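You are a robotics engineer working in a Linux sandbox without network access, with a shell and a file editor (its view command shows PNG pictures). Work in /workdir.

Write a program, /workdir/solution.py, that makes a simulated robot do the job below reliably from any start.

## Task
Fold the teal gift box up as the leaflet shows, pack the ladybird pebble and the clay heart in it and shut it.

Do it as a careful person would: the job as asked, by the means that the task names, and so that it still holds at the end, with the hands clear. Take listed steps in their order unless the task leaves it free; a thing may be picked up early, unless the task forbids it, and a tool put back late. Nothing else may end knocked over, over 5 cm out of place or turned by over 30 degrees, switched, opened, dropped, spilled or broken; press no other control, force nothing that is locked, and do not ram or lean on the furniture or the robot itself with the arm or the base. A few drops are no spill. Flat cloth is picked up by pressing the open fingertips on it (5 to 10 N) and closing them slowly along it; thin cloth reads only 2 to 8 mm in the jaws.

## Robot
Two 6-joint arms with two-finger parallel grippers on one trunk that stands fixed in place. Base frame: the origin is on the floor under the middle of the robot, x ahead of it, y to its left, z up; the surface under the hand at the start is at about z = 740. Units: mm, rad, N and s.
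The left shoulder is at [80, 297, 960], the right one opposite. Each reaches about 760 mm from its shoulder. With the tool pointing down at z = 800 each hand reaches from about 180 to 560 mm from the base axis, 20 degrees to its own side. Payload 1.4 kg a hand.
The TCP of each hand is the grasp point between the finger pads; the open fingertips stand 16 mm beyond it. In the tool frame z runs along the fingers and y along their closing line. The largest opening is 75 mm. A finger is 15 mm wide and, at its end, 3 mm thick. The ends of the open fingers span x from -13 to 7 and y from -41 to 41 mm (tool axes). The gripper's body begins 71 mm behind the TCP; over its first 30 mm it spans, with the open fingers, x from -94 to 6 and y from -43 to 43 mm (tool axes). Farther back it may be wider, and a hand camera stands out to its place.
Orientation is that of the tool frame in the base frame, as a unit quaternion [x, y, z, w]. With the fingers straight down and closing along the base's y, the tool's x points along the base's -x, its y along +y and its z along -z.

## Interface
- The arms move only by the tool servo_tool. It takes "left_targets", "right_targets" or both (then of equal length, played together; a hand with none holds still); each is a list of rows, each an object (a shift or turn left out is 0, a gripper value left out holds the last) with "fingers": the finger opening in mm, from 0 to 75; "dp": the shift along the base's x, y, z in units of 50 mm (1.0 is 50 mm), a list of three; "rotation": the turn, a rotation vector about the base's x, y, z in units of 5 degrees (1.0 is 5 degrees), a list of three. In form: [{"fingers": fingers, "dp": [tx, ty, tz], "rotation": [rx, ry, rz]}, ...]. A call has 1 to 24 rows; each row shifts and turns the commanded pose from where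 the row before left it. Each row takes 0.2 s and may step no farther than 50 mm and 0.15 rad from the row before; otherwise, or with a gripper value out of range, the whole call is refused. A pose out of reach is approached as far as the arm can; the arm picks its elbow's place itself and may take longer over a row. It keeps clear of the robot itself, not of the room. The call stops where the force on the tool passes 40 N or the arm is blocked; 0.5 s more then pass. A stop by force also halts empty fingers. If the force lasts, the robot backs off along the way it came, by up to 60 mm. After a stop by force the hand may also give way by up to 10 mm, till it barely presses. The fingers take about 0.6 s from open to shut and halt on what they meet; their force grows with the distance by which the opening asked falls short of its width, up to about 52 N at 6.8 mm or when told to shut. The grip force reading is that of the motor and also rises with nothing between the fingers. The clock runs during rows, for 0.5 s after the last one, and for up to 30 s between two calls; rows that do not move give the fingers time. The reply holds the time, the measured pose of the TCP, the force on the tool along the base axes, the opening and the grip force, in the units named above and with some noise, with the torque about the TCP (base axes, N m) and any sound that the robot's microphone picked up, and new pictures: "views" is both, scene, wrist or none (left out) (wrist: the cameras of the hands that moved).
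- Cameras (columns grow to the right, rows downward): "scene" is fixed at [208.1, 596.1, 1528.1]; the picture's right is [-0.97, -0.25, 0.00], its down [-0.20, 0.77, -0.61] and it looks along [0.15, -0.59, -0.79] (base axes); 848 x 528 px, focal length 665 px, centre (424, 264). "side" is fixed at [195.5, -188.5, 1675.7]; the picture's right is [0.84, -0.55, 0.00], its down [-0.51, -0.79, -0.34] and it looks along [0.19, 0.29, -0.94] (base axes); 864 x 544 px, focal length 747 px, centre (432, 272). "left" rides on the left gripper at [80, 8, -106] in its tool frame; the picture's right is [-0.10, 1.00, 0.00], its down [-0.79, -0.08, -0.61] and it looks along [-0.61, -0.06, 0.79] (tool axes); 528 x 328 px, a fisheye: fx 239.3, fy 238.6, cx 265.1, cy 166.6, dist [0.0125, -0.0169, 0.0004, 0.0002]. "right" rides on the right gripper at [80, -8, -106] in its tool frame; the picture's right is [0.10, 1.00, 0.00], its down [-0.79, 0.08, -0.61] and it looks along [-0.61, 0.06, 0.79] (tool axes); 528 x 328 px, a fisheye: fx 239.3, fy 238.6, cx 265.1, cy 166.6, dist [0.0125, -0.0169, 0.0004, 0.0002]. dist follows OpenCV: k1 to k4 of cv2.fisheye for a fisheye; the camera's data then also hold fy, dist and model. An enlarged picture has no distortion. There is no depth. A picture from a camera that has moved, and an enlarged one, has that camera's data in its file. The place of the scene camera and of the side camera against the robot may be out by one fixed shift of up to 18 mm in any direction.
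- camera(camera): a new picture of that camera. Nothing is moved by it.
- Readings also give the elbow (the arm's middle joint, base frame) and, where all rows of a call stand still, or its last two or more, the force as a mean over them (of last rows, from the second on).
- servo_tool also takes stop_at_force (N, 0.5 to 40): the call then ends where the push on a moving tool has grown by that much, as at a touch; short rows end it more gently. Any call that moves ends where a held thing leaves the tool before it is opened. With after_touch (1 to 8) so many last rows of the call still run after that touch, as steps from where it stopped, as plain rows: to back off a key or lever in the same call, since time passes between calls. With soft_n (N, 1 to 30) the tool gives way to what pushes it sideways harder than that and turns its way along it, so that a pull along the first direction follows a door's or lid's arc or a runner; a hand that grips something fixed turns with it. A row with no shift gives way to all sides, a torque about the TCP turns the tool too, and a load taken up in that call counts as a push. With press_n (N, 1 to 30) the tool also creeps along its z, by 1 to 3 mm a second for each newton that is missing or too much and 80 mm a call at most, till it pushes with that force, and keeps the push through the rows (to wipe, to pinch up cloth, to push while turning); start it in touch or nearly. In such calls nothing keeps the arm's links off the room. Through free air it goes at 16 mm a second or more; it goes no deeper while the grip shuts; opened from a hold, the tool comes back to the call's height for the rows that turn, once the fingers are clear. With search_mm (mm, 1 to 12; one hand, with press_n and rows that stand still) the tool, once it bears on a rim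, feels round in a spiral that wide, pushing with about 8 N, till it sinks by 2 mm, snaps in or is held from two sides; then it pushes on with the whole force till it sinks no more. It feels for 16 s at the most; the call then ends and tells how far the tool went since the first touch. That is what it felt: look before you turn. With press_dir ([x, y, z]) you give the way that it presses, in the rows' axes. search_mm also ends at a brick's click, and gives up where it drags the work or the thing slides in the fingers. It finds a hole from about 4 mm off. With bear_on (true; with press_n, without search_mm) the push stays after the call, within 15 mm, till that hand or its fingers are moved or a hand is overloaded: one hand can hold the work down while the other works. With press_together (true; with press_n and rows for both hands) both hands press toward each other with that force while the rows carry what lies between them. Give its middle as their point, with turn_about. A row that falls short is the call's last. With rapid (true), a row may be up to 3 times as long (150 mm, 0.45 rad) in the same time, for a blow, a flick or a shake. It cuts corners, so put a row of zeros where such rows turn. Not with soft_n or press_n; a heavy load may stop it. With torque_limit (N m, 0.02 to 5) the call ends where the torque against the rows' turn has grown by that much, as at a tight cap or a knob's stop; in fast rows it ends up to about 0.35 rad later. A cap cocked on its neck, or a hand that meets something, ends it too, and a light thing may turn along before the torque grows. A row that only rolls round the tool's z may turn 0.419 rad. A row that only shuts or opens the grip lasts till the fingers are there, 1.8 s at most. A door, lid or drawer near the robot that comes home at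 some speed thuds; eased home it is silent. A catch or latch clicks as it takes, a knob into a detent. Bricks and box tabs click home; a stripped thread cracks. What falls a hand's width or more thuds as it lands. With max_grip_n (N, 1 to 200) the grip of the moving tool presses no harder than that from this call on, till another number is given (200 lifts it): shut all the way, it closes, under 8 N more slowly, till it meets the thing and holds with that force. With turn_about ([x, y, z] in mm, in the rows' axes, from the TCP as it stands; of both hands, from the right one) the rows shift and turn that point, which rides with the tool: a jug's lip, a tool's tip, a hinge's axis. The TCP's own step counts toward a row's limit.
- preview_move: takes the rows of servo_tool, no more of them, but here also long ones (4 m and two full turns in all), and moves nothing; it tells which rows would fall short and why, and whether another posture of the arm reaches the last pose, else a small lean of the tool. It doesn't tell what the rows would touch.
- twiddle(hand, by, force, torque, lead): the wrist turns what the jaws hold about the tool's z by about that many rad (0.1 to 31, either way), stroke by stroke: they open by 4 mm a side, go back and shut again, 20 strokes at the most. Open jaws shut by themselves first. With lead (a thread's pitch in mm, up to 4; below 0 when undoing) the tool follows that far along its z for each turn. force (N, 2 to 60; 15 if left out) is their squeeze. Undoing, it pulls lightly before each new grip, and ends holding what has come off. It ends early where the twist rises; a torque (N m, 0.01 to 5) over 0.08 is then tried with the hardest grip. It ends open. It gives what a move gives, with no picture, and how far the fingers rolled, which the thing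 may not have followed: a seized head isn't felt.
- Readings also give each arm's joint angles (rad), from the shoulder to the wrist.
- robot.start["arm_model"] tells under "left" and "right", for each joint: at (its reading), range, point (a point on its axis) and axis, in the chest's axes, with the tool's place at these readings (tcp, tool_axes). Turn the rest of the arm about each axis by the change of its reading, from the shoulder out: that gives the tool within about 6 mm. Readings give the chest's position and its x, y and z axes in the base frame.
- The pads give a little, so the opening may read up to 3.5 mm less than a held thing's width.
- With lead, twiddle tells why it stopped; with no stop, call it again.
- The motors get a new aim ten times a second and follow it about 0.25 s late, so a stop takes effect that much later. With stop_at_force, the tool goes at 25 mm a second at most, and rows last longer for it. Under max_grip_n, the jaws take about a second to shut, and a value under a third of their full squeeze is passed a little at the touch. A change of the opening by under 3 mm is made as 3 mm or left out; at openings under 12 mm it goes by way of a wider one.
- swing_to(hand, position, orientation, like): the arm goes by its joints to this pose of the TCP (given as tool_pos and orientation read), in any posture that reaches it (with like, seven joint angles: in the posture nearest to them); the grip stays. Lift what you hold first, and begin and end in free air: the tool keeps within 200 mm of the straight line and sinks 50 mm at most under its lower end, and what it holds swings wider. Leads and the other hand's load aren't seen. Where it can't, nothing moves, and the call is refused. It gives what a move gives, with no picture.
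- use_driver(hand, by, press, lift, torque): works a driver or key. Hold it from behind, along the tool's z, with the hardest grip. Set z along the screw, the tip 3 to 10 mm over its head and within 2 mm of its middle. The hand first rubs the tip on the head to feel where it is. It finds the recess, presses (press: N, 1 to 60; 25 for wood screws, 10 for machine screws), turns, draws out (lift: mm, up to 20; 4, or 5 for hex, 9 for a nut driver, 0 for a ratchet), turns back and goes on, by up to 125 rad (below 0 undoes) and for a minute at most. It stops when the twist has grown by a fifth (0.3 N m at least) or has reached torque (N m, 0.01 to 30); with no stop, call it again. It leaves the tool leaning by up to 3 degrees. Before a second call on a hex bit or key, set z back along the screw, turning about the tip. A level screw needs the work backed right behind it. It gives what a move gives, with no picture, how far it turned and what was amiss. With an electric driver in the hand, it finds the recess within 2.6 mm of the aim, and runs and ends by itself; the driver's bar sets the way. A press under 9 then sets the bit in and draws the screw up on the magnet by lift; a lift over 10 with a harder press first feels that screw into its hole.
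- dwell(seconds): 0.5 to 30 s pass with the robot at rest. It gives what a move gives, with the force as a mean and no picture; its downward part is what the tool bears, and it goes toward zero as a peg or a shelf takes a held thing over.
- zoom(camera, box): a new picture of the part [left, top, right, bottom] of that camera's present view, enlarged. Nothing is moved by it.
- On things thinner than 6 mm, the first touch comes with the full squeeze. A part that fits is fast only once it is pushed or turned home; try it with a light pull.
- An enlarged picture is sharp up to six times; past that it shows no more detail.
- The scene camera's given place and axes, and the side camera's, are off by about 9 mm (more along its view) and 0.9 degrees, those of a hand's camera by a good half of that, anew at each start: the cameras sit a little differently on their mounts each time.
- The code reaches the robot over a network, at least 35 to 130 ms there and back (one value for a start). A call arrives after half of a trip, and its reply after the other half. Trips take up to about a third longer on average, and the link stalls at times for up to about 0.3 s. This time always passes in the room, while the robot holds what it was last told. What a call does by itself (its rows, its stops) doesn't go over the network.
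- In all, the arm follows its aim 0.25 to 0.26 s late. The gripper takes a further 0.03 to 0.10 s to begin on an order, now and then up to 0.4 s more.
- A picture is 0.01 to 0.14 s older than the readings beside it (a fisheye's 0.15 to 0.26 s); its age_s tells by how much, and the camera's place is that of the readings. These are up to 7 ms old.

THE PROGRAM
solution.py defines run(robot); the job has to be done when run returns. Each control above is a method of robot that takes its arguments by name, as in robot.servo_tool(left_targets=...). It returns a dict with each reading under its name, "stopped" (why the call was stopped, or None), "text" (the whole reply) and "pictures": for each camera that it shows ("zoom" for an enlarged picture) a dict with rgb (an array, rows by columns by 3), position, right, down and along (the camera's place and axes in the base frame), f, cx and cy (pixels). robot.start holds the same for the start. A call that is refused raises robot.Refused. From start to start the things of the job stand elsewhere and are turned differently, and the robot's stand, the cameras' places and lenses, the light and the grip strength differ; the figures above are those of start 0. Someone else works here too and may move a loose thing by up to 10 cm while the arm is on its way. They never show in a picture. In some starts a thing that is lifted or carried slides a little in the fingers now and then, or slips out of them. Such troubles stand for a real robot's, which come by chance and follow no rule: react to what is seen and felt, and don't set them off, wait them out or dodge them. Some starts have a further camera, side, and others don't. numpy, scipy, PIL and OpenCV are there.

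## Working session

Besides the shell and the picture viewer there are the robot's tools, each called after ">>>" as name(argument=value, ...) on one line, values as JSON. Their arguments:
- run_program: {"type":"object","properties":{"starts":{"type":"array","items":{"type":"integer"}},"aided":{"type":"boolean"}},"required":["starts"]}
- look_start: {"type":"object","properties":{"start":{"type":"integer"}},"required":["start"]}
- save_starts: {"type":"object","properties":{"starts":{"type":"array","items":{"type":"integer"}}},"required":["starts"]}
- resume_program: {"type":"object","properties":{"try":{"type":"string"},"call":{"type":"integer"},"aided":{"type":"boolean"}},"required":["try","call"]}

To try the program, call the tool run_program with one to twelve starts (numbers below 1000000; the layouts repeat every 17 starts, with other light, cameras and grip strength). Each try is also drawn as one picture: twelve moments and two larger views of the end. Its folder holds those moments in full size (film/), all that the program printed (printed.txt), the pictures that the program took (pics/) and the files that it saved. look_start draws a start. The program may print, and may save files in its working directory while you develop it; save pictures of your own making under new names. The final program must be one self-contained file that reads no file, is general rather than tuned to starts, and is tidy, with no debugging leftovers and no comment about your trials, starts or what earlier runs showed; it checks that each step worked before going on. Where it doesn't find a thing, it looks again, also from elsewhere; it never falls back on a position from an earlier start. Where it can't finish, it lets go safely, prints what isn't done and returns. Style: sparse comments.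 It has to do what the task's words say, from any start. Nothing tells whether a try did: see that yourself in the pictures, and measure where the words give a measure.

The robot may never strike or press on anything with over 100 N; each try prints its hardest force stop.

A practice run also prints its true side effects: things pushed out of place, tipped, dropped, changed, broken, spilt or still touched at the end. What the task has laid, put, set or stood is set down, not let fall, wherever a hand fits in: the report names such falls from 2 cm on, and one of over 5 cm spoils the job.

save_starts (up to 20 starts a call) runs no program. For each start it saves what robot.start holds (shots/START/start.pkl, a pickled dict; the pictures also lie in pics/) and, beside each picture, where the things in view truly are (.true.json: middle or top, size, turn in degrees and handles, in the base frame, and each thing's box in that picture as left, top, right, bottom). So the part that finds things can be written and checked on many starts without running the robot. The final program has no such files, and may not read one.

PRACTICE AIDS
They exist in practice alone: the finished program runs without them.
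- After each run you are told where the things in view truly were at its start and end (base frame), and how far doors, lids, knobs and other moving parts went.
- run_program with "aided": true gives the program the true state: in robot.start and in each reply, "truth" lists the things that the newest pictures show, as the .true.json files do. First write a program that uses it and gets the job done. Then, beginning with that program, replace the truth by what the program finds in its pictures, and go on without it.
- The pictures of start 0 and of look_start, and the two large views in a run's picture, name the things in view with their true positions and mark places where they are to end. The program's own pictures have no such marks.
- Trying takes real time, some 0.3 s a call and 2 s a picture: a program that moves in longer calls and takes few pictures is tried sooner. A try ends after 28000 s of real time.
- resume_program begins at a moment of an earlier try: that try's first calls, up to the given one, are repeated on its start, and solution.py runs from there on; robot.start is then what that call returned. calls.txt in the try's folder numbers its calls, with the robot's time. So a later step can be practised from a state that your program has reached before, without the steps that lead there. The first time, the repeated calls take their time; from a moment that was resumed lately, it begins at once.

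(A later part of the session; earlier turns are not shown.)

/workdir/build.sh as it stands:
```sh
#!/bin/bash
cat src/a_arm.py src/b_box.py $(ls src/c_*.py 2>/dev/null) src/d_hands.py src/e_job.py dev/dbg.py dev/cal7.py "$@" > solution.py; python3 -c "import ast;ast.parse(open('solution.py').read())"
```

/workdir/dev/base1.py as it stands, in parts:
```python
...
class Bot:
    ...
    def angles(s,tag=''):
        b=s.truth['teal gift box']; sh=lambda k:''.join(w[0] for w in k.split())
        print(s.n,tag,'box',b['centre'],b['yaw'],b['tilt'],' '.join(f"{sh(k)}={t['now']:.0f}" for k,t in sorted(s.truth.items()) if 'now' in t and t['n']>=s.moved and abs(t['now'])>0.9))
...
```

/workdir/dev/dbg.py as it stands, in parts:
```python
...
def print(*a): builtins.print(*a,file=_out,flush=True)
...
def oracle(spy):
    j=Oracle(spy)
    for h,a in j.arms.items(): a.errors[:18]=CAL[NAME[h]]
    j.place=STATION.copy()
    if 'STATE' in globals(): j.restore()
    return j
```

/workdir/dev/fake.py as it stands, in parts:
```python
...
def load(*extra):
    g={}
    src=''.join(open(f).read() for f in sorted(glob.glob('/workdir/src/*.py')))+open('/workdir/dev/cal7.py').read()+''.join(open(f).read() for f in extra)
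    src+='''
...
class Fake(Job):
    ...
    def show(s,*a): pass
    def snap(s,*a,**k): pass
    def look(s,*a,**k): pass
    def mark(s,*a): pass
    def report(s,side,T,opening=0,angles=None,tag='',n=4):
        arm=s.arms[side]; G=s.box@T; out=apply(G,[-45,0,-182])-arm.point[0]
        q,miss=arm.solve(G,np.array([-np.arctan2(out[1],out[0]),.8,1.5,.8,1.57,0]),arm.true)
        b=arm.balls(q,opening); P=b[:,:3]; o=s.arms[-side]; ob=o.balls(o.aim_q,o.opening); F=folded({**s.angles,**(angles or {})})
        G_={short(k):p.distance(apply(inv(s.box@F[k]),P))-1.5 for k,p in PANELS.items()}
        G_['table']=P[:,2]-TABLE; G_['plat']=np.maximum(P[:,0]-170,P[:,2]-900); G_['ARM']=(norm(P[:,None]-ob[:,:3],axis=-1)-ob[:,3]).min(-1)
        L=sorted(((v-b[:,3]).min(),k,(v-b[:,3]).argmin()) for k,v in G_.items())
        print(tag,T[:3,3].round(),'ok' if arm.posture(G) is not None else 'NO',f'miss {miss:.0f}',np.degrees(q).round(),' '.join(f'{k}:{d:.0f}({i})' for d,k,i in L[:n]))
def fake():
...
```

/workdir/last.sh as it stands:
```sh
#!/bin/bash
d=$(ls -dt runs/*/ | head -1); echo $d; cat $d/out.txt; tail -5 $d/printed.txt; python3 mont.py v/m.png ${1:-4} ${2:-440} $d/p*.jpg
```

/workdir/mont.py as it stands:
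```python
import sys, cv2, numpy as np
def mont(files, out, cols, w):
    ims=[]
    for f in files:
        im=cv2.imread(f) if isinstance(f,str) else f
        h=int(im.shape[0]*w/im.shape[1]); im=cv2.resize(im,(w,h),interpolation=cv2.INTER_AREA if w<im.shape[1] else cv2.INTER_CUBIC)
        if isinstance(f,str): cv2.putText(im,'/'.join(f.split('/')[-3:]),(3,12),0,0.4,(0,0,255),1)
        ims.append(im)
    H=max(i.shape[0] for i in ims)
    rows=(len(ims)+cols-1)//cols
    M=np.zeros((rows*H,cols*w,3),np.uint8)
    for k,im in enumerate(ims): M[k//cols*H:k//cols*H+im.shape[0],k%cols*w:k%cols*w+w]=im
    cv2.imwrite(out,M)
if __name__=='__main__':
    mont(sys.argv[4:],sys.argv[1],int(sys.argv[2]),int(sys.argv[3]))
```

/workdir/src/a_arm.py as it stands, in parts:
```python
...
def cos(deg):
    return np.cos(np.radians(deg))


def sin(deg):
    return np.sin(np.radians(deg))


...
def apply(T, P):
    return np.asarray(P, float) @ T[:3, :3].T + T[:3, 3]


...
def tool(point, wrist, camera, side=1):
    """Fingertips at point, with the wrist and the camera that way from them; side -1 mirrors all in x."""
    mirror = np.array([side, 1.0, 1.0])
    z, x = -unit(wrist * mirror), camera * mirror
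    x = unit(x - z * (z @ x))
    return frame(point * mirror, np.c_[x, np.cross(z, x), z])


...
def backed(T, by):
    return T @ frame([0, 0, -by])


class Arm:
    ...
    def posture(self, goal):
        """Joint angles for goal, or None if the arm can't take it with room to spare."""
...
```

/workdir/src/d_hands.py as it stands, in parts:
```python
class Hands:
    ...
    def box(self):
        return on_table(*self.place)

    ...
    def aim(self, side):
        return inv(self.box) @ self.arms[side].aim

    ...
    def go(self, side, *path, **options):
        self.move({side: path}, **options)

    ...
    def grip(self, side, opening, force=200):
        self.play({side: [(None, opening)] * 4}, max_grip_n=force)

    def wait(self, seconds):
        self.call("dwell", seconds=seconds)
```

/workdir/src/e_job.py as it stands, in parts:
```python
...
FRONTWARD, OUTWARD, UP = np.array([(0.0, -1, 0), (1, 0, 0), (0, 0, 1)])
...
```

View /workdir/v/m.png

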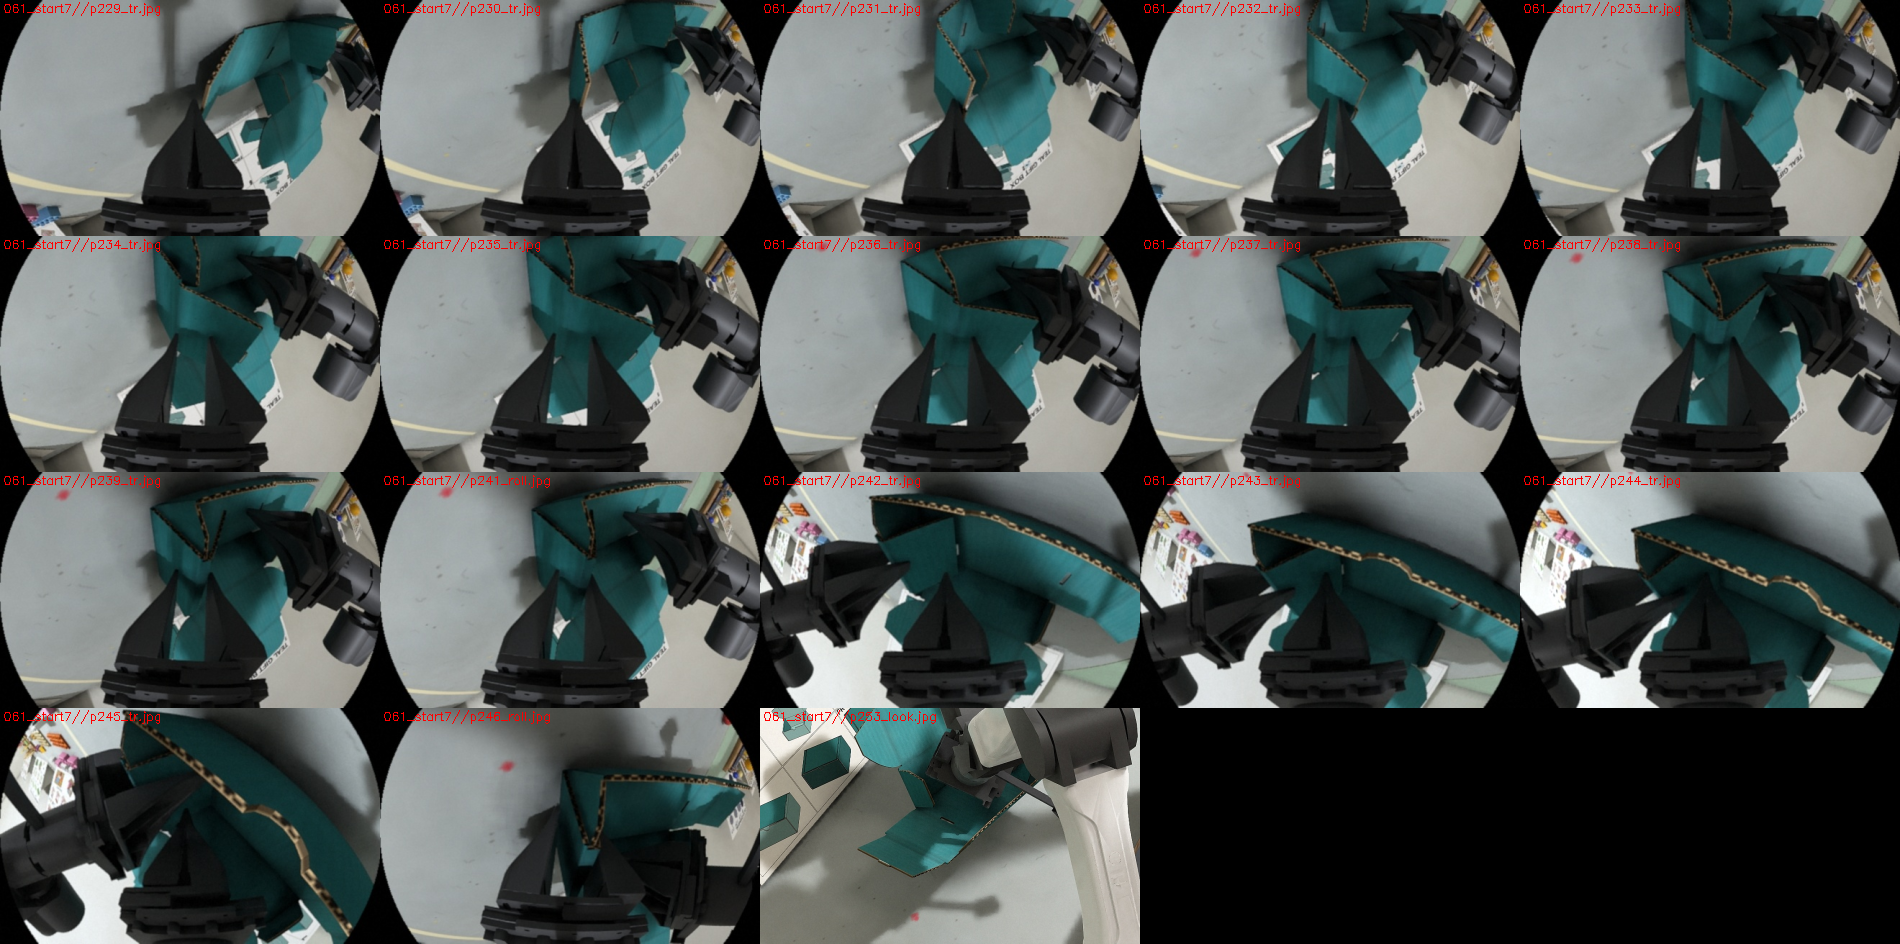

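```bash
cd /workdir && cat > dev/x2.py <<'E'
def main(spy):
    j=oracle(spy); side=1
    j.snap('v',1); j.wait(2); j.snap('v',1)
    T = tool((76, 0, 48), (0.64, -0.45, 0.77), FRONTWARD, side)
    j.go(1,(T,(-2,3,-22))); j.show('v',1); j.snap('v',1)
    for x,z,w,F,o in ((77,46,.45,15,19),(78,44,.3,12,16),(79,40,.1,10,13),(80,34,0,8,10),(80,26,0,6,10),(80,18,0,6,10)):
        T = tool((x, -4, z), (w, -0.45, 0.85), FRONTWARD, side)
        j.go(1,(T,(0,0,-F),o),(T,(0,0,-F),o)); j.show('v',1); j.snap('v',1)
    j.go(1,T); j.grip(1,0); j.snap('g',1); j.grip(1,30); j.go(1,backed(T,75)); j.look(); j.mark('roll')
E
./build.sh runs/061_start7/mark_vblock.txt dev/x2.py
```

```text
(no output)
```

>>> resume_program(try="061_start7", call=241, aided=true)

```text
start 7: the program ran to its end; ended at 407 s after 28 calls; force stops 0; side effects: gift box is still touched; gift box right inner is still touched; picture: runs/062_start7/film.png
truly, at the start (base frame, mm): teal gift box middle [364.0, -8.0, 741.0], turned -98.0 degrees; ladybird pebble middle [286.0, 249.0, 751.0], turned -126.0 degrees; teal gift box inside top [368.0, -8.0, 743.0], turned -98.0 degrees; clay heart middle [290.0, -398.0, 748.0], turned -104.0 degrees; teal gift box right inner wall middle [340.0, -187.0, 741.0], turned to -0.0 degrees (shut 90.0, open 0.0); teal gift box right wall top middle [345.0, -154.0, 741.0], turned to -0.0 degrees (shut 90.0, open 0.0); teal gift box right outer wall middle [349.0, -121.0, 741.0], turned to -0.0 degrees (shut 90.0, open 0.0); teal gift box right back ear middle [428.0, -118.0, 741.0], turned to 0.0 degrees (shut 90.0, open 0.0); teal gift box right lid wing middle [507.0, -122.0, 741.0], turned to 0.0 degrees (shut 90.0, open 0.0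); teal gift box right front ear middle [273.0, -98.0, 741.0], turned to -0.0 degrees (shut 90.0, open 0.0); teal gift box left front ear middle [300.0, 103.0, 741.0], turned to -0.0 degrees (shut 90.0, open 0.0); teal gift box front wall middle [286.0, 3.0, 741.0], turned to 0.0 degrees (shut 90.0, open 0.0); teal gift box back wall middle [443.0, -18.0, 741.0], turned to -0.0 degrees (shut 90.0, open 0.0); teal gift box left outer wall middle [379.0, 105.0, 741.0], turned to -0.0 degrees (shut 90.0, open 0.0); teal gift box left wall top middle [384.0, 139.0, 741.0], turned to -0.0 degrees (shut 90.0, open 0.0); teal gift box lid middle [520.0, -28.0, 741.0], turned to -0.0 degrees (shut 90.0, open 0.0)
truly, at the end (base frame, mm): teal gift box middle [403.0, 1.0, 741.0], turned -90.0 degrees; ladybird pebble middle [286.0, 249.0, 751.0], turned -126.0 degrees; teal gift box inside top [407.0, 1.0, 743.0], turned -90.0 degrees; clay heart middle [290.0, -398.0, 748.0], turned -104.0 degrees; teal gift box right front ear middle [357.0, -80.0, 777.0], turned to 85.1 degrees (shut 90.0, open 0.0); teal gift box right inner wall middle [402.0, -85.0, 809.0], turned to 54.8 degrees (shut 90.0, open 0.0); teal gift box left back ear middle [448.0, 79.0, 777.0], turned to 95.7 degrees (shut 90.0, open 0.0); teal gift box right wall top middle [402.0, -114.0, 796.0], turned to 49.8 degrees (shut 90.0, open 0.0); teal gift box left outer wall middle [403.0, 115.0, 742.0], turned to 0.1 degrees (shut 90.0, open 0.0); teal gift box front wall middle [338.0, 2.0, 767.0], turned to 59.3 degrees (shut 90.0, open 0.0); teal gift box left front ear middle [339.0, 103.0, 766.0], turned to -1.3 degrees (shut 90.0, open 0.0); teal gift box right outer wall middle [402.0, -99.0,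 767.0], turned to 56.6 degrees (shut 90.0, open 0.0); teal gift box back wall middle [467.0, 1.0, 768.0], turned to 59.7 degrees (shut 90.0, open 0.0); teal gift box left wall top middle [403.0, 149.0, 742.0], turned to 0.6 degrees (shut 90.0, open 0.0); teal gift box right back ear middle [447.0, -81.0, 777.0], turned to 85.1 degrees (shut 90.0, open 0.0); teal gift box left inner wall middle [404.0, 181.0, 751.0], turned to 18.6 degrees (shut 90.0, open 0.0)
truly, parts that move: teal gift box right inner wall turns from 90 (shut) to 0 (open) degrees: -0 at the start, -0 to 96.5 on the way, 54.8 at the end; teal gift box right wall top turns from 90 (shut) to 0 (open) degrees: -0 at the start, -0 to 85.2 on the way, 49.8 at the end; teal gift box right outer wall turns from 90 (shut) to 0 (open) degrees: -0 at the start, -0 to 103.1 on the way, 56.6 at the end; teal gift box right back ear turns from 90 (shut) to 0 (open) degrees: 0 at the start, 0 to 120.6 on the way, 85.1 at the end; teal gift box right lid wing turns from 90 (shut) to 0 (open) degrees: 0 at the start, 0 to 1.3 on the way, 1.3 at the end; teal gift box right front ear turns from 90 (shut) to 0 (open) degrees: -0 at the start, -0 to 116.3 on the way, 85.1 at the end; teal gift box left front ear turns from 90 (shut) to 0 (open) degrees: -0 at the start, -1.3 to -0 on the way, -1.3 at the end; teal gift box front wall turns from 90 (shut) to 0 (open) degrees: 0 at the start, 0 to 59.3 on the way, 59.3 at the end
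```

```bash
cd /workdir && ./last.sh 5 380
```

```text
runs/062_start7/
242 t=0 v [402.0, 1.0, 741.0] -91.0 0 front=57 back=59 beL=96 feR=95 beR=95 oR=92 tR=75 iR=64
244 t=390 v [402.0, 1.0, 741.0] -91.0 0 front=58 back=59 beL=96 feR=95 beR=95 oR=92 tR=77 iR=62
245 v R p [ 79.3 -13.   41. ] err [  3.3 -13.   -7. ] F [ 2.7 -5.5 24.8] o 23.5 g 11.9 q [ 21.  26. 135. -19.  67.  34.]
246 t=391 v [402.0, 1.0, 741.0] -91.0 0 front=58 back=59 beL=96 feR=94 beR=95 oR=92 tR=79 iR=61
247 v R p [ 79.2 -13.4  40.9] err [ 2.2 -9.4 -5.1] F [ 0.9  0.1 13.7] o 19.5 g 6.3 q [ 27.  23. 131. -10.  80.  32.]
248 t=393 v [402.0, 1.0, 741.0] -90.0 0 front=58 back=59 beL=96 feR=89 beR=89 oR=88 tR=84 iR=70
  >> 249 stopped in row 3 (right hand): the held thing left the tool; the commanded pose is now the measured one
250 v R p [ 80.6 -11.3  39.1] err [ 2.6 -7.3 -4.9] F [-1.1  0.8  9.5] o 16.6 g 5.1 q [ 31.  23. 128.  -3.  90.  31.]
251 t=396 v [403.0, 2.0, 741.0] -90.0 0 front=59 back=60 beL=96 feR=88 beR=88 oR=88 tR=84 iR=79
252 v R p [ 78.2 -11.5  38. ] err [-0.8 -7.5 -2. ] F [ 3.1 -1.4 12.7] o 14.6 g 14.8 q [ 37.  25. 121.   7. 101.  31.]
253 t=397 v [403.0, 2.0, 741.0] -90.0 0 front=59 back=60 beL=96 feR=88 beR=88 oR=88 tR=85 iR=81
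254 v R p [ 77.  -10.6  37.4] err [-3.  -6.6  3.4] F [ 4.1 -4.1 14.8] o 14.6 g 29.8 q [ 39.  28. 116.  13. 107.  32.]
255 t=398 v [403.0, 2.0, 741.0] -90.0 0 front=59 back=60 beL=96 feR=91 beR=90 oR=90 tR=80 iR=87
256 v R p [ 76.9 -10.   37.3] err [-3.1 -6.  11.3] F [ 1.8 -3.3 19.7] o 14.4 g 29.0 q [ 39.  28. 116.  12. 107.  32.]
257 t=399 v [403.0, 2.0, 741.0] -90.0 0 front=59 back=60 beL=96 feR=91 beR=91 oR=91 tR=78 iR=89
258 v R p [ 76.7 -10.   36.7] err [-3.3 -6.  18.7] F [ 3.7 -3.8 24.7] o 14.2 g 29.1 q [ 40.  28. 116.  12. 107.  32.]
259 t=400 v [403.0, 1.0, 741.0] -90.0 0 front=59 back=60 beL=96 feR=92 beR=92 oR=91 tR=77 iR=91
262 t=403 g [403.0, 1.0, 741.0] -90.0 0 front=59 back=60 beL=96 feR=94 beR=94 oR=92 tR=72 iR=96
269 t=407 look [403.0, 1.0, 741.0] -90.0 0 front=59 back=60 beL=96 iL=19 feR=85 beR=85 oR=57 tR=50 iR=55
MARK roll 269
```

```bash
cd /workdir
cat > t10.py <<'E'
import sys; sys.path.insert(0,'dev'); from fake import load
globals().update(load('runs/049_start7/mark_ears.txt'))
j=fake(); j.angles.update(front=85,back=85); j.angles['front ear',-1]=90
for p in ('outer','top','inner'): j.angles[p,1]=90
T = tool((80, -6, 30), (0, -0.5, 1), FRONTWARD, 1)
a=j.arms[1]; a.aim_q=a.q=a.posture(j.box@T); a.opening=10
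for w in ((.6,-.5,1),(.8,-.55,1),(1,-.6,1)):
  j.report(-1,tool((-71,5,6),w,FRONTWARD,-1),tag=w,n=7)
for w in ((1,-.1,1),(1.2,-.1,1)):
  j.report(-1,tool((-69,5,6),w,OUTWARD,-1),tag=w,n=7)
T = tool((77, -4, 44), (0.45, -0.45, .85), FRONTWARD, 1)
a=j.arms[1]; a.aim_q=a.q=a.posture(j.box@T); a.opening=18
for w in ((.4,-.5,1),(.5,-.5,1),(.6,-.5,1),(.8,-.55,1)):
  j.report(-1,tool((-71,5,6),w,FRONTWARD,-1),tag=w,n=7)
E
python3 t10.py
```

```text
(0.6, -0.5, 1) [71.  5.  6.] ok miss 0 [ 41.  44. 107.  -9.  83.  50.] ARM:-16(16) lid:-1(24) beR:1(0) iR:1(0) base:2(0) feR:4(0) table:5(0)
(0.8, -0.55, 1) [71.  5.  6.] ok miss 0 [ 38.  45. 112. -20.  77.  53.] ARM:-4(16) lid:-2(24) beR:1(0) iR:2(0) base:2(0) feR:4(0) table:5(0)
(1, -0.6, 1) [71.  5.  6.] ok miss 0 [ 37.  47. 116. -29.  72.  55.] lid:-3(24) back:-0(24) front:0(27) base:1(0) beR:1(0) iR:2(0) table:4(0)
(1, -0.1, 1) [69.  5.  6.] ok miss 0 [ 39.  46. 103.  -4.  59. -42.] ARM:-36(22) feL:-23(29) beL:-21(29) tuck:-7(30) base:2(0) oL:2(29) iR:3(3)
(1.2, -0.1, 1) [69.  5.  6.] ok miss 0 [ 37.  46. 107. -12.  54. -41.] ARM:-28(22) feL:-21(29) beL:-20(29) oL:-12(29) base:-11(29) table:-9(29) tuck:-7(30)
(0.4, -0.5, 1) [71.  5.  6.] ok miss 0 [ 44.  45. 101.   2.  92.  49.] ARM:-2(16) beR:-0(0) iR:0(0) base:2(0) feR:3(0) lid:4(24) table:5(0)
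(0.5, -0.5, 1) [71.  5.  6.] ok miss 0 [ 42.  44. 104.  -4.  87.  50.] beR:0(0) iR:1(0) lid:2(24) ARM:2(12) base:2(0) feR:4(0) table:5(0)
(0.6, -0.5, 1) [71.  5.  6.] ok miss 0 [ 41.  44. 107.  -9.  83.  50.] lid:-1(24) beR:1(0) iR:1(0) base:2(0) feR:4(0) table:5(0) ARM:6(12)
(0.8, -0.55, 1) [71.  5.  6.] ok miss 0 [ 38.  45. 112. -20.  77.  53.] lid:-2(24) beR:1(0) iR:2(0) base:2(0) feR:4(0) table:5(0) front:7(27)
```

```bash
cd /workdir && cat > dev/x2.py <<'E'
def main(spy):
    j=oracle(spy); side=1
    def seq(*L):
      for x,z,w,F,o in L:
        T = tool((x, -4, z), (w, -0.45, 0.85), FRONTWARD, side)
        j.go(1,*[(T,(0,0,-F),o)]*3); j.show('v',1); j.snap('v',1)
    seq((77,46,.45,15,19),(77,46,.45,22,19),(77,42,.4,0,26),(75,32,.15,0,30),(74,14,0,0,30),(77,14,0,0,18),(80,14,0,0,0),(80,14,0,0,12),(80,14,0,0,0))
    j.mark('pinch')
    seq((80,14,0,0,12),(79,36,0,0,12),(77,42,.2,3,15),(77,46,.45,12,18),(77,46,.45,22,18),(77,46,.45,0,30))
    j.go(1,backed(j.aim(1),50)); j.look(); j.mark('roll')
E
./build.sh runs/061_start7/mark_vblock.txt dev/x2.py
```

```text
(no output)
```

>>> resume_program(try="061_start7", call=241, aided=true)

```text
start 7: the program ran to its end; ended at 415 s after 37 calls; force stops 0; side effects: gift box is still touched; picture: runs/063_start7/film.png
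truly, at the start (base frame, mm): teal gift box middle [364.0, -8.0, 741.0], turned -98.0 degrees; ladybird pebble middle [286.0, 249.0, 751.0], turned -126.0 degrees; teal gift box inside top [368.0, -8.0, 743.0], turned -98.0 degrees; clay heart middle [290.0, -398.0, 748.0], turned -104.0 degrees; teal gift box right inner wall middle [340.0, -187.0, 741.0], turned to -0.0 degrees (shut 90.0, open 0.0); teal gift box right wall top middle [345.0, -154.0, 741.0], turned to -0.0 degrees (shut 90.0, open 0.0); teal gift box right outer wall middle [349.0, -121.0, 741.0], turned to -0.0 degrees (shut 90.0, open 0.0); teal gift box right back ear middle [428.0, -118.0, 741.0], turned to 0.0 degrees (shut 90.0, open 0.0); teal gift box right lid wing middle [507.0, -122.0, 741.0], turned to 0.0 degrees (shut 90.0, open 0.0); teal gift box right front ear middle [273.0, -98.0, 741.0], turned to -0.0 degrees (shut 90.0, open 0.0); teal gift box left front ear middle [300.0, 103.0, 741.0], turned to -0.0 degrees (shut 90.0, open 0.0); teal gift box front wall middle [286.0, 3.0, 741.0], turned to 0.0 degrees (shut 90.0, open 0.0); teal gift box back wall middle [443.0, -18.0, 741.0], turned to -0.0 degrees (shut 90.0, open 0.0); teal gift box left outer wall middle [379.0, 105.0, 741.0], turned to -0.0 degrees (shut 90.0, open 0.0); teal gift box left wall top middle [384.0, 139.0, 741.0], turned to -0.0 degrees (shut 90.0, open 0.0); teal gift box lid middle [520.0, -28.0, 741.0], turned to -0.0 degrees (shut 90.0, open 0.0)
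truly, at the end (base frame, mm): teal gift box middle [402.0, -1.0, 741.0], turned -91.0 degrees; ladybird pebble middle [286.0, 249.0, 751.0], turned -126.0 degrees; teal gift box inside top [406.0, -1.0, 743.0], turned -91.0 degrees; clay heart middle [290.0, -398.0, 748.0], turned -104.0 degrees; teal gift box right inner wall middle [400.0, -91.0, 808.0], turned to 62.8 degrees (shut 90.0, open 0.0); teal gift box right wall top middle [399.0, -119.0, 795.0], turned to 43.7 degrees (shut 90.0, open 0.0); teal gift box right front ear middle [354.0, -82.0, 777.0], turned to 84.7 degrees (shut 90.0, open 0.0); teal gift box left back ear middle [449.0, 76.0, 777.0], turned to 95.7 degrees (shut 90.0, open 0.0); teal gift box left outer wall middle [404.0, 113.0, 742.0], turned to 0.0 degrees (shut 90.0, open 0.0); teal gift box front wall middle [337.0, 0.0, 767.0], turned to 58.5 degrees (shut 90.0, open 0.0); teal gift box right outer wall middle [400.0, -102.0, 766.0], turned to 54.3 degrees (shut 90.0, open 0.0); teal gift box left front ear middle [339.0, 102.0, 766.0], turned to -1.3 degrees (shut 90.0, open 0.0); teal gift box back wall middle [466.0, -2.0, 768.0], turned to 59.5 degrees (shut 90.0, open 0.0); teal gift box right back ear middle [445.0, -84.0, 777.0], turned to 84.8 degrees (shut 90.0, open 0.0); teal gift box left wall top middle [405.0, 147.0, 742.0], turned to 0.6 degrees (shut 90.0, open 0.0); teal gift box left inner wall middle [405.0, 178.0, 751.0], turned to 18.6 degrees (shut 90.0, open 0.0)
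truly, parts that move: teal gift box right inner wall turns from 90 (shut) to 0 (open) degrees: -0 at the start, -0 to 112.2 on the way, 62.8 at the end; teal gift box right wall top turns from 90 (shut) to 0 (open) degrees: -0 at the start, -0 to 77.6 on the way, 43.7 at the end; teal gift box right outer wall turns from 90 (shut) to 0 (open) degrees: -0 at the start, -0 to 92 on the way, 54.3 at the end; teal gift box right back ear turns from 90 (shut) to 0 (open) degrees: 0 at the start, 0 to 95.3 on the way, 84.8 at the end; teal gift box right lid wing turns from 90 (shut) to 0 (open) degrees: 0 at the start, 0 to 1.3 on the way, 1.3 at the end; teal gift box right front ear turns from 90 (shut) to 0 (open) degrees: -0 at the start, -0 to 94.8 on the way, 84.7 at the end; teal gift box left front ear turns from 90 (shut) to 0 (open) degrees: -0 at the start, -1.3 to -0 on the way, -1.3 at the end; teal gift box front wall turns from 90 (shut) to 0 (open) degrees: 0 at the start, 0 to 58.5 on the way, 58.5 at the end
```

```bash
cd /workdir && ./last.sh 5 380 | sed 's/front=.*oR/oR/; s/ q \[.*//'
```

```text
runs/063_start7/
242 v R p [ 80.8 -13.6  39.7] err [ 3.8 -9.6 -6.3] F [-0.9 -1.  12.2] o 19.8 g 5.1
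243 t=390 v [402.0, 1.0, 741.0] -91.0 0 oR=88 tR=77 iR=78
244 v R p [ 82.1 -17.5  34. ] err [  5.1 -13.5 -12. ] F [-1.9  1.6 17. ] o 20.3 g 8.1
245 t=391 v [402.0, 1.0, 741.0] -91.0 0 oR=88 tR=78 iR=80
246 v R p [ 77.4 -11.5  35.4] err [ 0.4 -7.5 -6.7] F [ 0.9 -1.2 -2. ] o 25.8 g 0.9
247 t=393 v [402.0, 1.0, 741.0] -91.0 0 oR=87 tR=75 iR=77
248 v R p [73.1 -6.7 34.2] err [-1.9 -2.7  2.2] F [ 2.5 -3.   1.8] o 29.8 g 0.6
249 t=395 v [402.0, 1.0, 741.0] -91.0 0 oR=87 tR=75 iR=73
250 v R p [71.1 -1.  18.4] err [-2.9  3.   4.4] F [ 3.5 -1.8  2.5] o 29.8 g 0.2
251 t=396 v [402.0, 1.0, 741.0] -91.0 0 oR=88 tR=77 iR=81
  >> 252 stopped in row 3 (right hand): the held thing left the tool; the commanded pose is now the measured one
253 v R p [77.5  0.2 18. ] err [0.5 4.2 4. ] F [-1.1 -0.2  3. ] o 17.4 g 1.4
254 t=399 v [403.0, 1.0, 741.0] -90.0 0 oR=90 tR=75 iR=96
255 v R p [81.1  0.4 18.1] err [1.1 4.4 4.1] F [-1.6  0.8  0.6] o 8.3 g 53.0
256 t=400 v [403.0, 1.0, 741.0] -90.0 0 oR=90 tR=68 iR=112
257 v R p [79.5  0.4 17.2] err [-0.5  4.4  3.2] F [-1.5  1.8  0.9] o 12.5 g 0.6
258 t=402 v [403.0, 1.0, 741.0] -90.0 0 oR=89 tR=69 iR=107
259 v R p [80.6 -0.  17.2] err [0.7 4.  3.2] F [-0.3  0.6  2.5] o 8.6 g 29.8
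260 t=404 v [403.0, 1.0, 741.0] -90.0 0 oR=90 tR=69 iR=111
MARK pinch 260
261 v R p [79.6  0.2 17. ] err [-0.4  4.2  3. ] F [-1.4  2.1  0.4] o 11.7 g 1.1
262 t=405 v [403.0, 1.0, 741.0] -90.0 0 oR=89 tR=69 iR=108
263 v R p [79.6 -3.7 31.3] err [ 0.6  0.3 -4.7] F [-0.7  0.3 -3.1] o 11.8 g 0.2
264 t=406 v [403.0, 1.0, 741.0] -90.0 0 oR=89 tR=68 iR=108
265 v R p [79.4 -6.5 33.4] err [ 2.4 -2.5 -8.6] F [-3.5  2.9  0.5] o 15.5 g 4.1
266 t=408 v [403.0, 1.0, 741.0] -90.0 0 oR=89 tR=66 iR=104
267 v R p [ 80.3 -14.9  29.1] err [  3.3 -10.9 -16.9] F [-9.   1.6  5.4] o 21.8 g 31.1
268 t=409 v [402.0, 0.0, 741.0] -91.0 0 oR=88 tR=64 iR=98
269 v R p [ 82.1 -19.4  25.4] err [  5.1 -15.4 -20.6] F [-9.4  3.2 13.2] o 21.8 g 31.9
270 t=411 v [402.0, 0.0, 741.0] -91.0 0 oR=88 tR=64 iR=98
271 v R p [ 78.3 -14.3  35.8] err [  1.3 -10.3 -10.2] F [-0.8  1.1 -2.6] o 29.9 g 0.5
272 t=413 v [402.0, -1.0, 741.0] -91.0 0 oR=86 tR=59 iR=87
278 t=415 look [402.0, -1.0, 741.0] -91.0 0 oR=54 tR=44 iR=63
MARK roll 278
```

```bash
cd /workdir && cat > t10.py <<'E'
import sys; sys.path.insert(0,'dev'); from fake import load
globals().update(load('runs/063_start7/mark_pinch.txt'))
j=fake(); j.angles.update(front=85,back=85); j.angles['front ear',-1]=90
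for p in ('outer','top','inner'): j.angles[p,1]=90
for ph,y,z in ((40,25,12),(47,30,9),(52,35,14),(57,35,20)):
  T = tool((80, y, z), (0, -sin(ph), cos(ph)), FRONTWARD, 1)
  j.report(1,T,14,n=9); print(apply(T,[[5,0,-87],[79,0,-122]]))
E
python3 t10.py; python3 - <<'E'
import cv2
a=cv2.imread('/workdir/runs/056_start7/p239_pr.jpg'); b=cv2.imread('/workdir/runs/061_start7/p242_tr.jpg'); c=cv2.imread('/workdir/runs/055_start7/p238_tr.jpg')
import numpy as np
m=np.hstack([a,b,c]); m=(255*(m/255.)**.5).astype('uint8'); cv2.imwrite('/workdir/v/m.png',cv2.resize(m,None,fx=1.25,fy=1.25))
E
```

```text
 [80. 25. 12.] ok miss 0 [ 40.  32. 124. -11. 116.  29.] iR:-10(4) tR:-10(4) oR:-9(12) beR:-8(3) feR:-2(4) base:8(0) table:11(0) front:13(27) wR:19(22)
[[  80.   -34.8   75.4]
 [  80.  -113.9   54.7]]
 [80. 30.  9.] ok miss 0 [ 42.  34. 129. -23. 121.  27.] iR:-10(4) oR:-9(12) feR:-8(4) beR:-8(2) tR:-6(6) table:3(29) front:4(27) base:4(0) back:17(0)
[[  80.   -37.    64.7]
 [  80.  -113.1   34.4]]
 [80. 35. 14.] ok miss 0 [ 43.  34. 131. -31. 124.  26.] iR:-10(4) oR:-9(12) beR:-8(2) tR:-7(4) feR:-6(4) table:-6(29) front:2(27) base:9(0) back:13(0)
[[  80.   -36.6   63.6]
 [  80.  -109.8   26.9]]
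 [80. 35. 20.] ok miss 0 [ 44.  35. 135. -40. 127.  24.] table:-14(29) iR:-10(4) oR:-9(12) tR:-8(4) beR:-8(2) feR:-5(4) front:4(18) back:13(0) base:15(0)
[[  80.   -40.7   63.2]
 [  80.  -110.3   20.2]]
```

View /workdir/v/m.png

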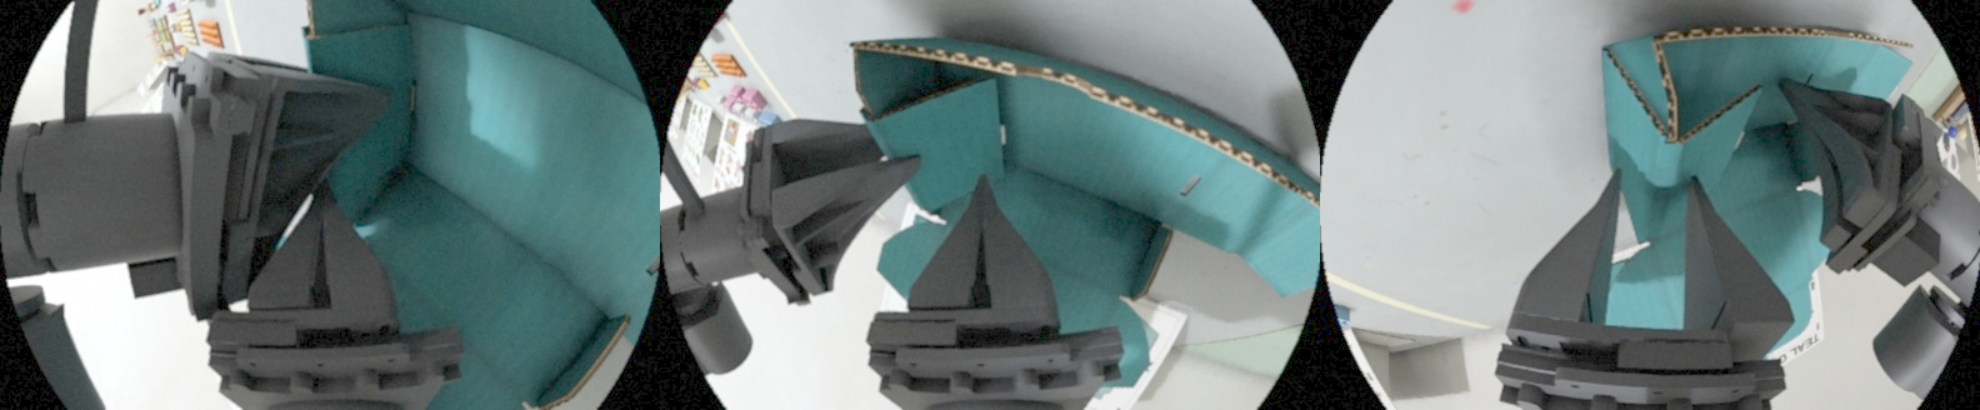

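```bash
cd /workdir && cat > dev/x2.py <<'E'
def main(spy):
    j=oracle(spy); side=1
    def seq(*L):
      for y,z,ph,F,o in L:
        T = tool((80, y, z), (0, -sin(ph), cos(ph)), FRONTWARD, side)
        f=np.array([0,0,-F])
        j.go(1,*[(T,np.r_[f,np.cross(-75*T[:3,2],f)],o)]*3); j.show('v',1); j.snap('v',1,-1)
    seq((5,22,30,0,13),(28,22,46,0,13),(28,22,46,0,9.5),(28,16,46,0,9.5),(28,12,46,0,9.5),(28,12,46,5,9.5),(28,12,46,10,9.5),(28,12,46,15,9.5),(28,12,46,20,9.5),(28,12,46,25,9.5),(28,14,46,0,20),(28,60,46,0,25))
    j.go(1,backed(j.aim(1),50)); j.look(); j.mark('roll')
E
./build.sh runs/063_start7/mark_pinch.txt dev/x2.py
```

```text
(no output)
```

>>> resume_program(try="063_start7", call=260, aided=true)

```text
start 7: the program ran to its end; ended at 424 s after 42 calls; force stops 0; side effects: gift box is still touched; picture: runs/064_start7/film.png
truly, at the start (base frame, mm): teal gift box middle [364.0, -8.0, 741.0], turned -98.0 degrees; ladybird pebble middle [286.0, 249.0, 751.0], turned -126.0 degrees; teal gift box inside top [368.0, -8.0, 743.0], turned -98.0 degrees; clay heart middle [290.0, -398.0, 748.0], turned -104.0 degrees; teal gift box right inner wall middle [340.0, -187.0, 741.0], turned to -0.0 degrees (shut 90.0, open 0.0); teal gift box right wall top middle [345.0, -154.0, 741.0], turned to -0.0 degrees (shut 90.0, open 0.0); teal gift box right outer wall middle [349.0, -121.0, 741.0], turned to -0.0 degrees (shut 90.0, open 0.0); teal gift box right back ear middle [428.0, -118.0, 741.0], turned to 0.0 degrees (shut 90.0, open 0.0); teal gift box right lid wing middle [507.0, -122.0, 741.0], turned to 0.0 degrees (shut 90.0, open 0.0); teal gift box right front ear middle [273.0, -98.0, 741.0], turned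 to -0.0 degrees (shut 90.0, open 0.0); teal gift box left front ear middle [300.0, 103.0, 741.0], turned to -0.0 degrees (shut 90.0, open 0.0); teal gift box front wall middle [286.0, 3.0, 741.0], turned to 0.0 degrees (shut 90.0, open 0.0); teal gift box back wall middle [443.0, -18.0, 741.0], turned to -0.0 degrees (shut 90.0, open 0.0); teal gift box left outer wall middle [379.0, 105.0, 741.0], turned to -0.0 degrees (shut 90.0, open 0.0); teal gift box left wall top middle [384.0, 139.0, 741.0], turned to -0.0 degrees (shut 90.0, open 0.0); teal gift box lid middle [520.0, -28.0, 741.0], turned to -0.0 degrees (shut 90.0, open 0.0)
truly, at the end (base frame, mm): teal gift box middle [403.0, 1.0, 741.0], turned -90.0 degrees; ladybird pebble middle [286.0, 249.0, 751.0], turned -126.0 degrees; teal gift box inside top [407.0, 1.0, 743.0], turned -90.0 degrees; clay heart middle [290.0, -398.0, 748.0], turned -104.0 degrees; teal gift box right wall top middle [402.0, -80.0, 803.0], turned to 85.5 degrees (shut 90.0, open 0.0); teal gift box left back ear middle [448.0, 79.0, 777.0], turned to 95.7 degrees (shut 90.0, open 0.0); teal gift box right front ear middle [357.0, -79.0, 777.0], turned to 88.8 degrees (shut 90.0, open 0.0); teal gift box left outer wall middle [403.0, 115.0, 742.0], turned to 0.0 degrees (shut 90.0, open 0.0); teal gift box front wall middle [339.0, 2.0, 768.0], turned to 59.8 degrees (shut 90.0, open 0.0); teal gift box right inner wall middle [402.0, -75.0, 773.0], turned to 93.9 degrees (shut 90.0, open 0.0); teal gift box right outer wall middle [402.0, -83.0, 772.0], turned to 88.9 degrees (shut 90.0, open 0.0); teal gift box left front ear middle [339.0, 103.0, 766.0], turned to -1.3 degrees (shut 90.0, open 0.0); teal gift box back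 wall middle [467.0, 1.0, 768.0], turned to 59.9 degrees (shut 90.0, open 0.0); teal gift box right back ear middle [447.0, -79.0, 777.0], turned to 88.8 degrees (shut 90.0, open 0.0); teal gift box left wall top middle [404.0, 149.0, 742.0], turned to 0.6 degrees (shut 90.0, open 0.0); teal gift box right lid wing middle [505.0, -94.0, 835.0], turned to 1.3 degrees (shut 90.0, open 0.0)
truly, parts that move: teal gift box right inner wall turns from 90 (shut) to 0 (open) degrees: -0 at the start, -0 to 112.2 on the way, 93.9 at the end; teal gift box right wall top turns from 90 (shut) to 0 (open) degrees: -0 at the start, -0 to 85.5 on the way, 85.5 at the end; teal gift box right outer wall turns from 90 (shut) to 0 (open) degrees: -0 at the start, -0 to 92 on the way, 88.9 at the end; teal gift box right back ear turns from 90 (shut) to 0 (open) degrees: 0 at the start, 0 to 95.3 on the way, 88.8 at the end; teal gift box right lid wing turns from 90 (shut) to 0 (open) degrees: 0 at the start, 0 to 1.3 on the way, 1.3 at the end; teal gift box right front ear turns from 90 (shut) to 0 (open) degrees: -0 at the start, -0 to 94.8 on the way, 88.8 at the end; teal gift box left front ear turns from 90 (shut) to 0 (open) degrees: -0 at the start, -1.3 to -0 on the way, -1.3 at the end; teal gift box front wall turns from 90 (shut) to 0 (open) degrees: 0 at the start, 0 to 59.8 on the way, 59.8 at the end
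```

```bash
cd /workdir && ./last.sh 6 320 | sed 's/front=.*oR/oR/; s/ q \[.*//'
```

```text
runs/064_start7/
261 v R p [80.   2.  18.1] err [ 0.  -3.  -3.9] F [-0.8  0.4 -1.8] o 12.6 g 0.1
263 t=405 v [403.0, 1.0, 741.0] -90.0 0 oR=89 tR=69 iR=107
264 v R p [79.6 20.8 17.8] err [-0.4 -7.2 -4.2] F [0.1 0.8 2. ] o 12.8 g 1.0
266 t=406 v [403.0, 1.0, 741.0] -90.0 0 oR=89 tR=69 iR=107
267 v R p [81.4 21.2 17.7] err [ 1.4 -6.8 -4.3] F [ 1.7 -2.   2.9] o 9.3 g 2.3
269 t=408 v [403.0, 1.0, 741.0] -90.0 0 oR=90 tR=70 iR=110
270 v R p [81.6 23.1 15.8] err [ 1.6 -4.9 -0.2] F [ 1.3 -2.2  3.6] o 9.3 g 2.7
272 t=410 v [403.0, 1.0, 741.0] -90.0 0 oR=90 tR=70 iR=110
273 v R p [81.3 24.3 13.8] err [ 1.3 -3.6  1.8] F [ 0.8 -2.   5.8] o 9.3 g 2.8
275 t=411 v [403.0, 1.0, 741.0] -90.0 0 oR=90 tR=71 iR=109
276 v R p [81.8 24.  12.9] err [ 1.8 -4.   0.9] F [ 0.8 -2.7 10.4] o 9.3 g 2.7
278 t=412 v [403.0, 1.0, 741.0] -90.0 0 oR=90 tR=72 iR=108
279 v R p [81.2 22.8 11.2] err [ 1.1 -5.1 -0.8] F [ 0.8 -2.8 15.2] o 9.3 g 3.0
281 t=414 v [403.0, 1.0, 741.0] -90.0 0 oR=90 tR=76 iR=105
282 v R p [81.  21.5  9.6] err [ 1.  -6.4 -2.4] F [ 0.8 -3.1 19.6] o 9.4 g 2.2
284 t=415 v [403.0, 1.0, 741.0] -90.0 0 oR=90 tR=80 iR=100
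  >> 285 heard: click
285 v R p [81.5 19.2  7.4] err [ 1.5 -8.7 -4.6] F [ 0.6 -0.6 23. ] o 9.4 g 2.7
287 t=416 v [403.0, 1.0, 741.0] -90.0 0 oR=89 tR=83 iR=97
288 v R p [83.7 15.   1.6] err [  3.7 -12.9 -10.4] F [ 1.  -0.8 26.5] o 9.4 g 3.0
290 t=418 v [403.0, 1.0, 741.0] -90.0 0 oR=89 tR=85 iR=96
291 v R p [77.8 25.9 13.5] err [-2.2 -2.1 -0.5] F [-1.3  0.7 -0.8] o 20.5 g 0.5
293 t=420 v [403.0, 1.0, 741.0] -90.0 0 oR=89 tR=86 iR=94
294 v R p [78.9 26.6 58. ] err [-1.1 -1.4 -2. ] F [-0.6 -0.1 -1.6] o 25.4 g 0.1
296 t=422 v [403.0, 1.0, 741.0] -90.0 0 oR=89 tR=86 iR=94
302 t=424 look [403.0, 1.0, 741.0] -90.0 0 oR=89 tR=86 iR=94
MARK roll 302
```

```bash
cd /workdir
python3 mont.py v/m.png 3 600 runs/064_start7/p{274,275,286,287,290}_v.jpg runs/064_start7/p302_look.jpg
```

```text
(no output)
```

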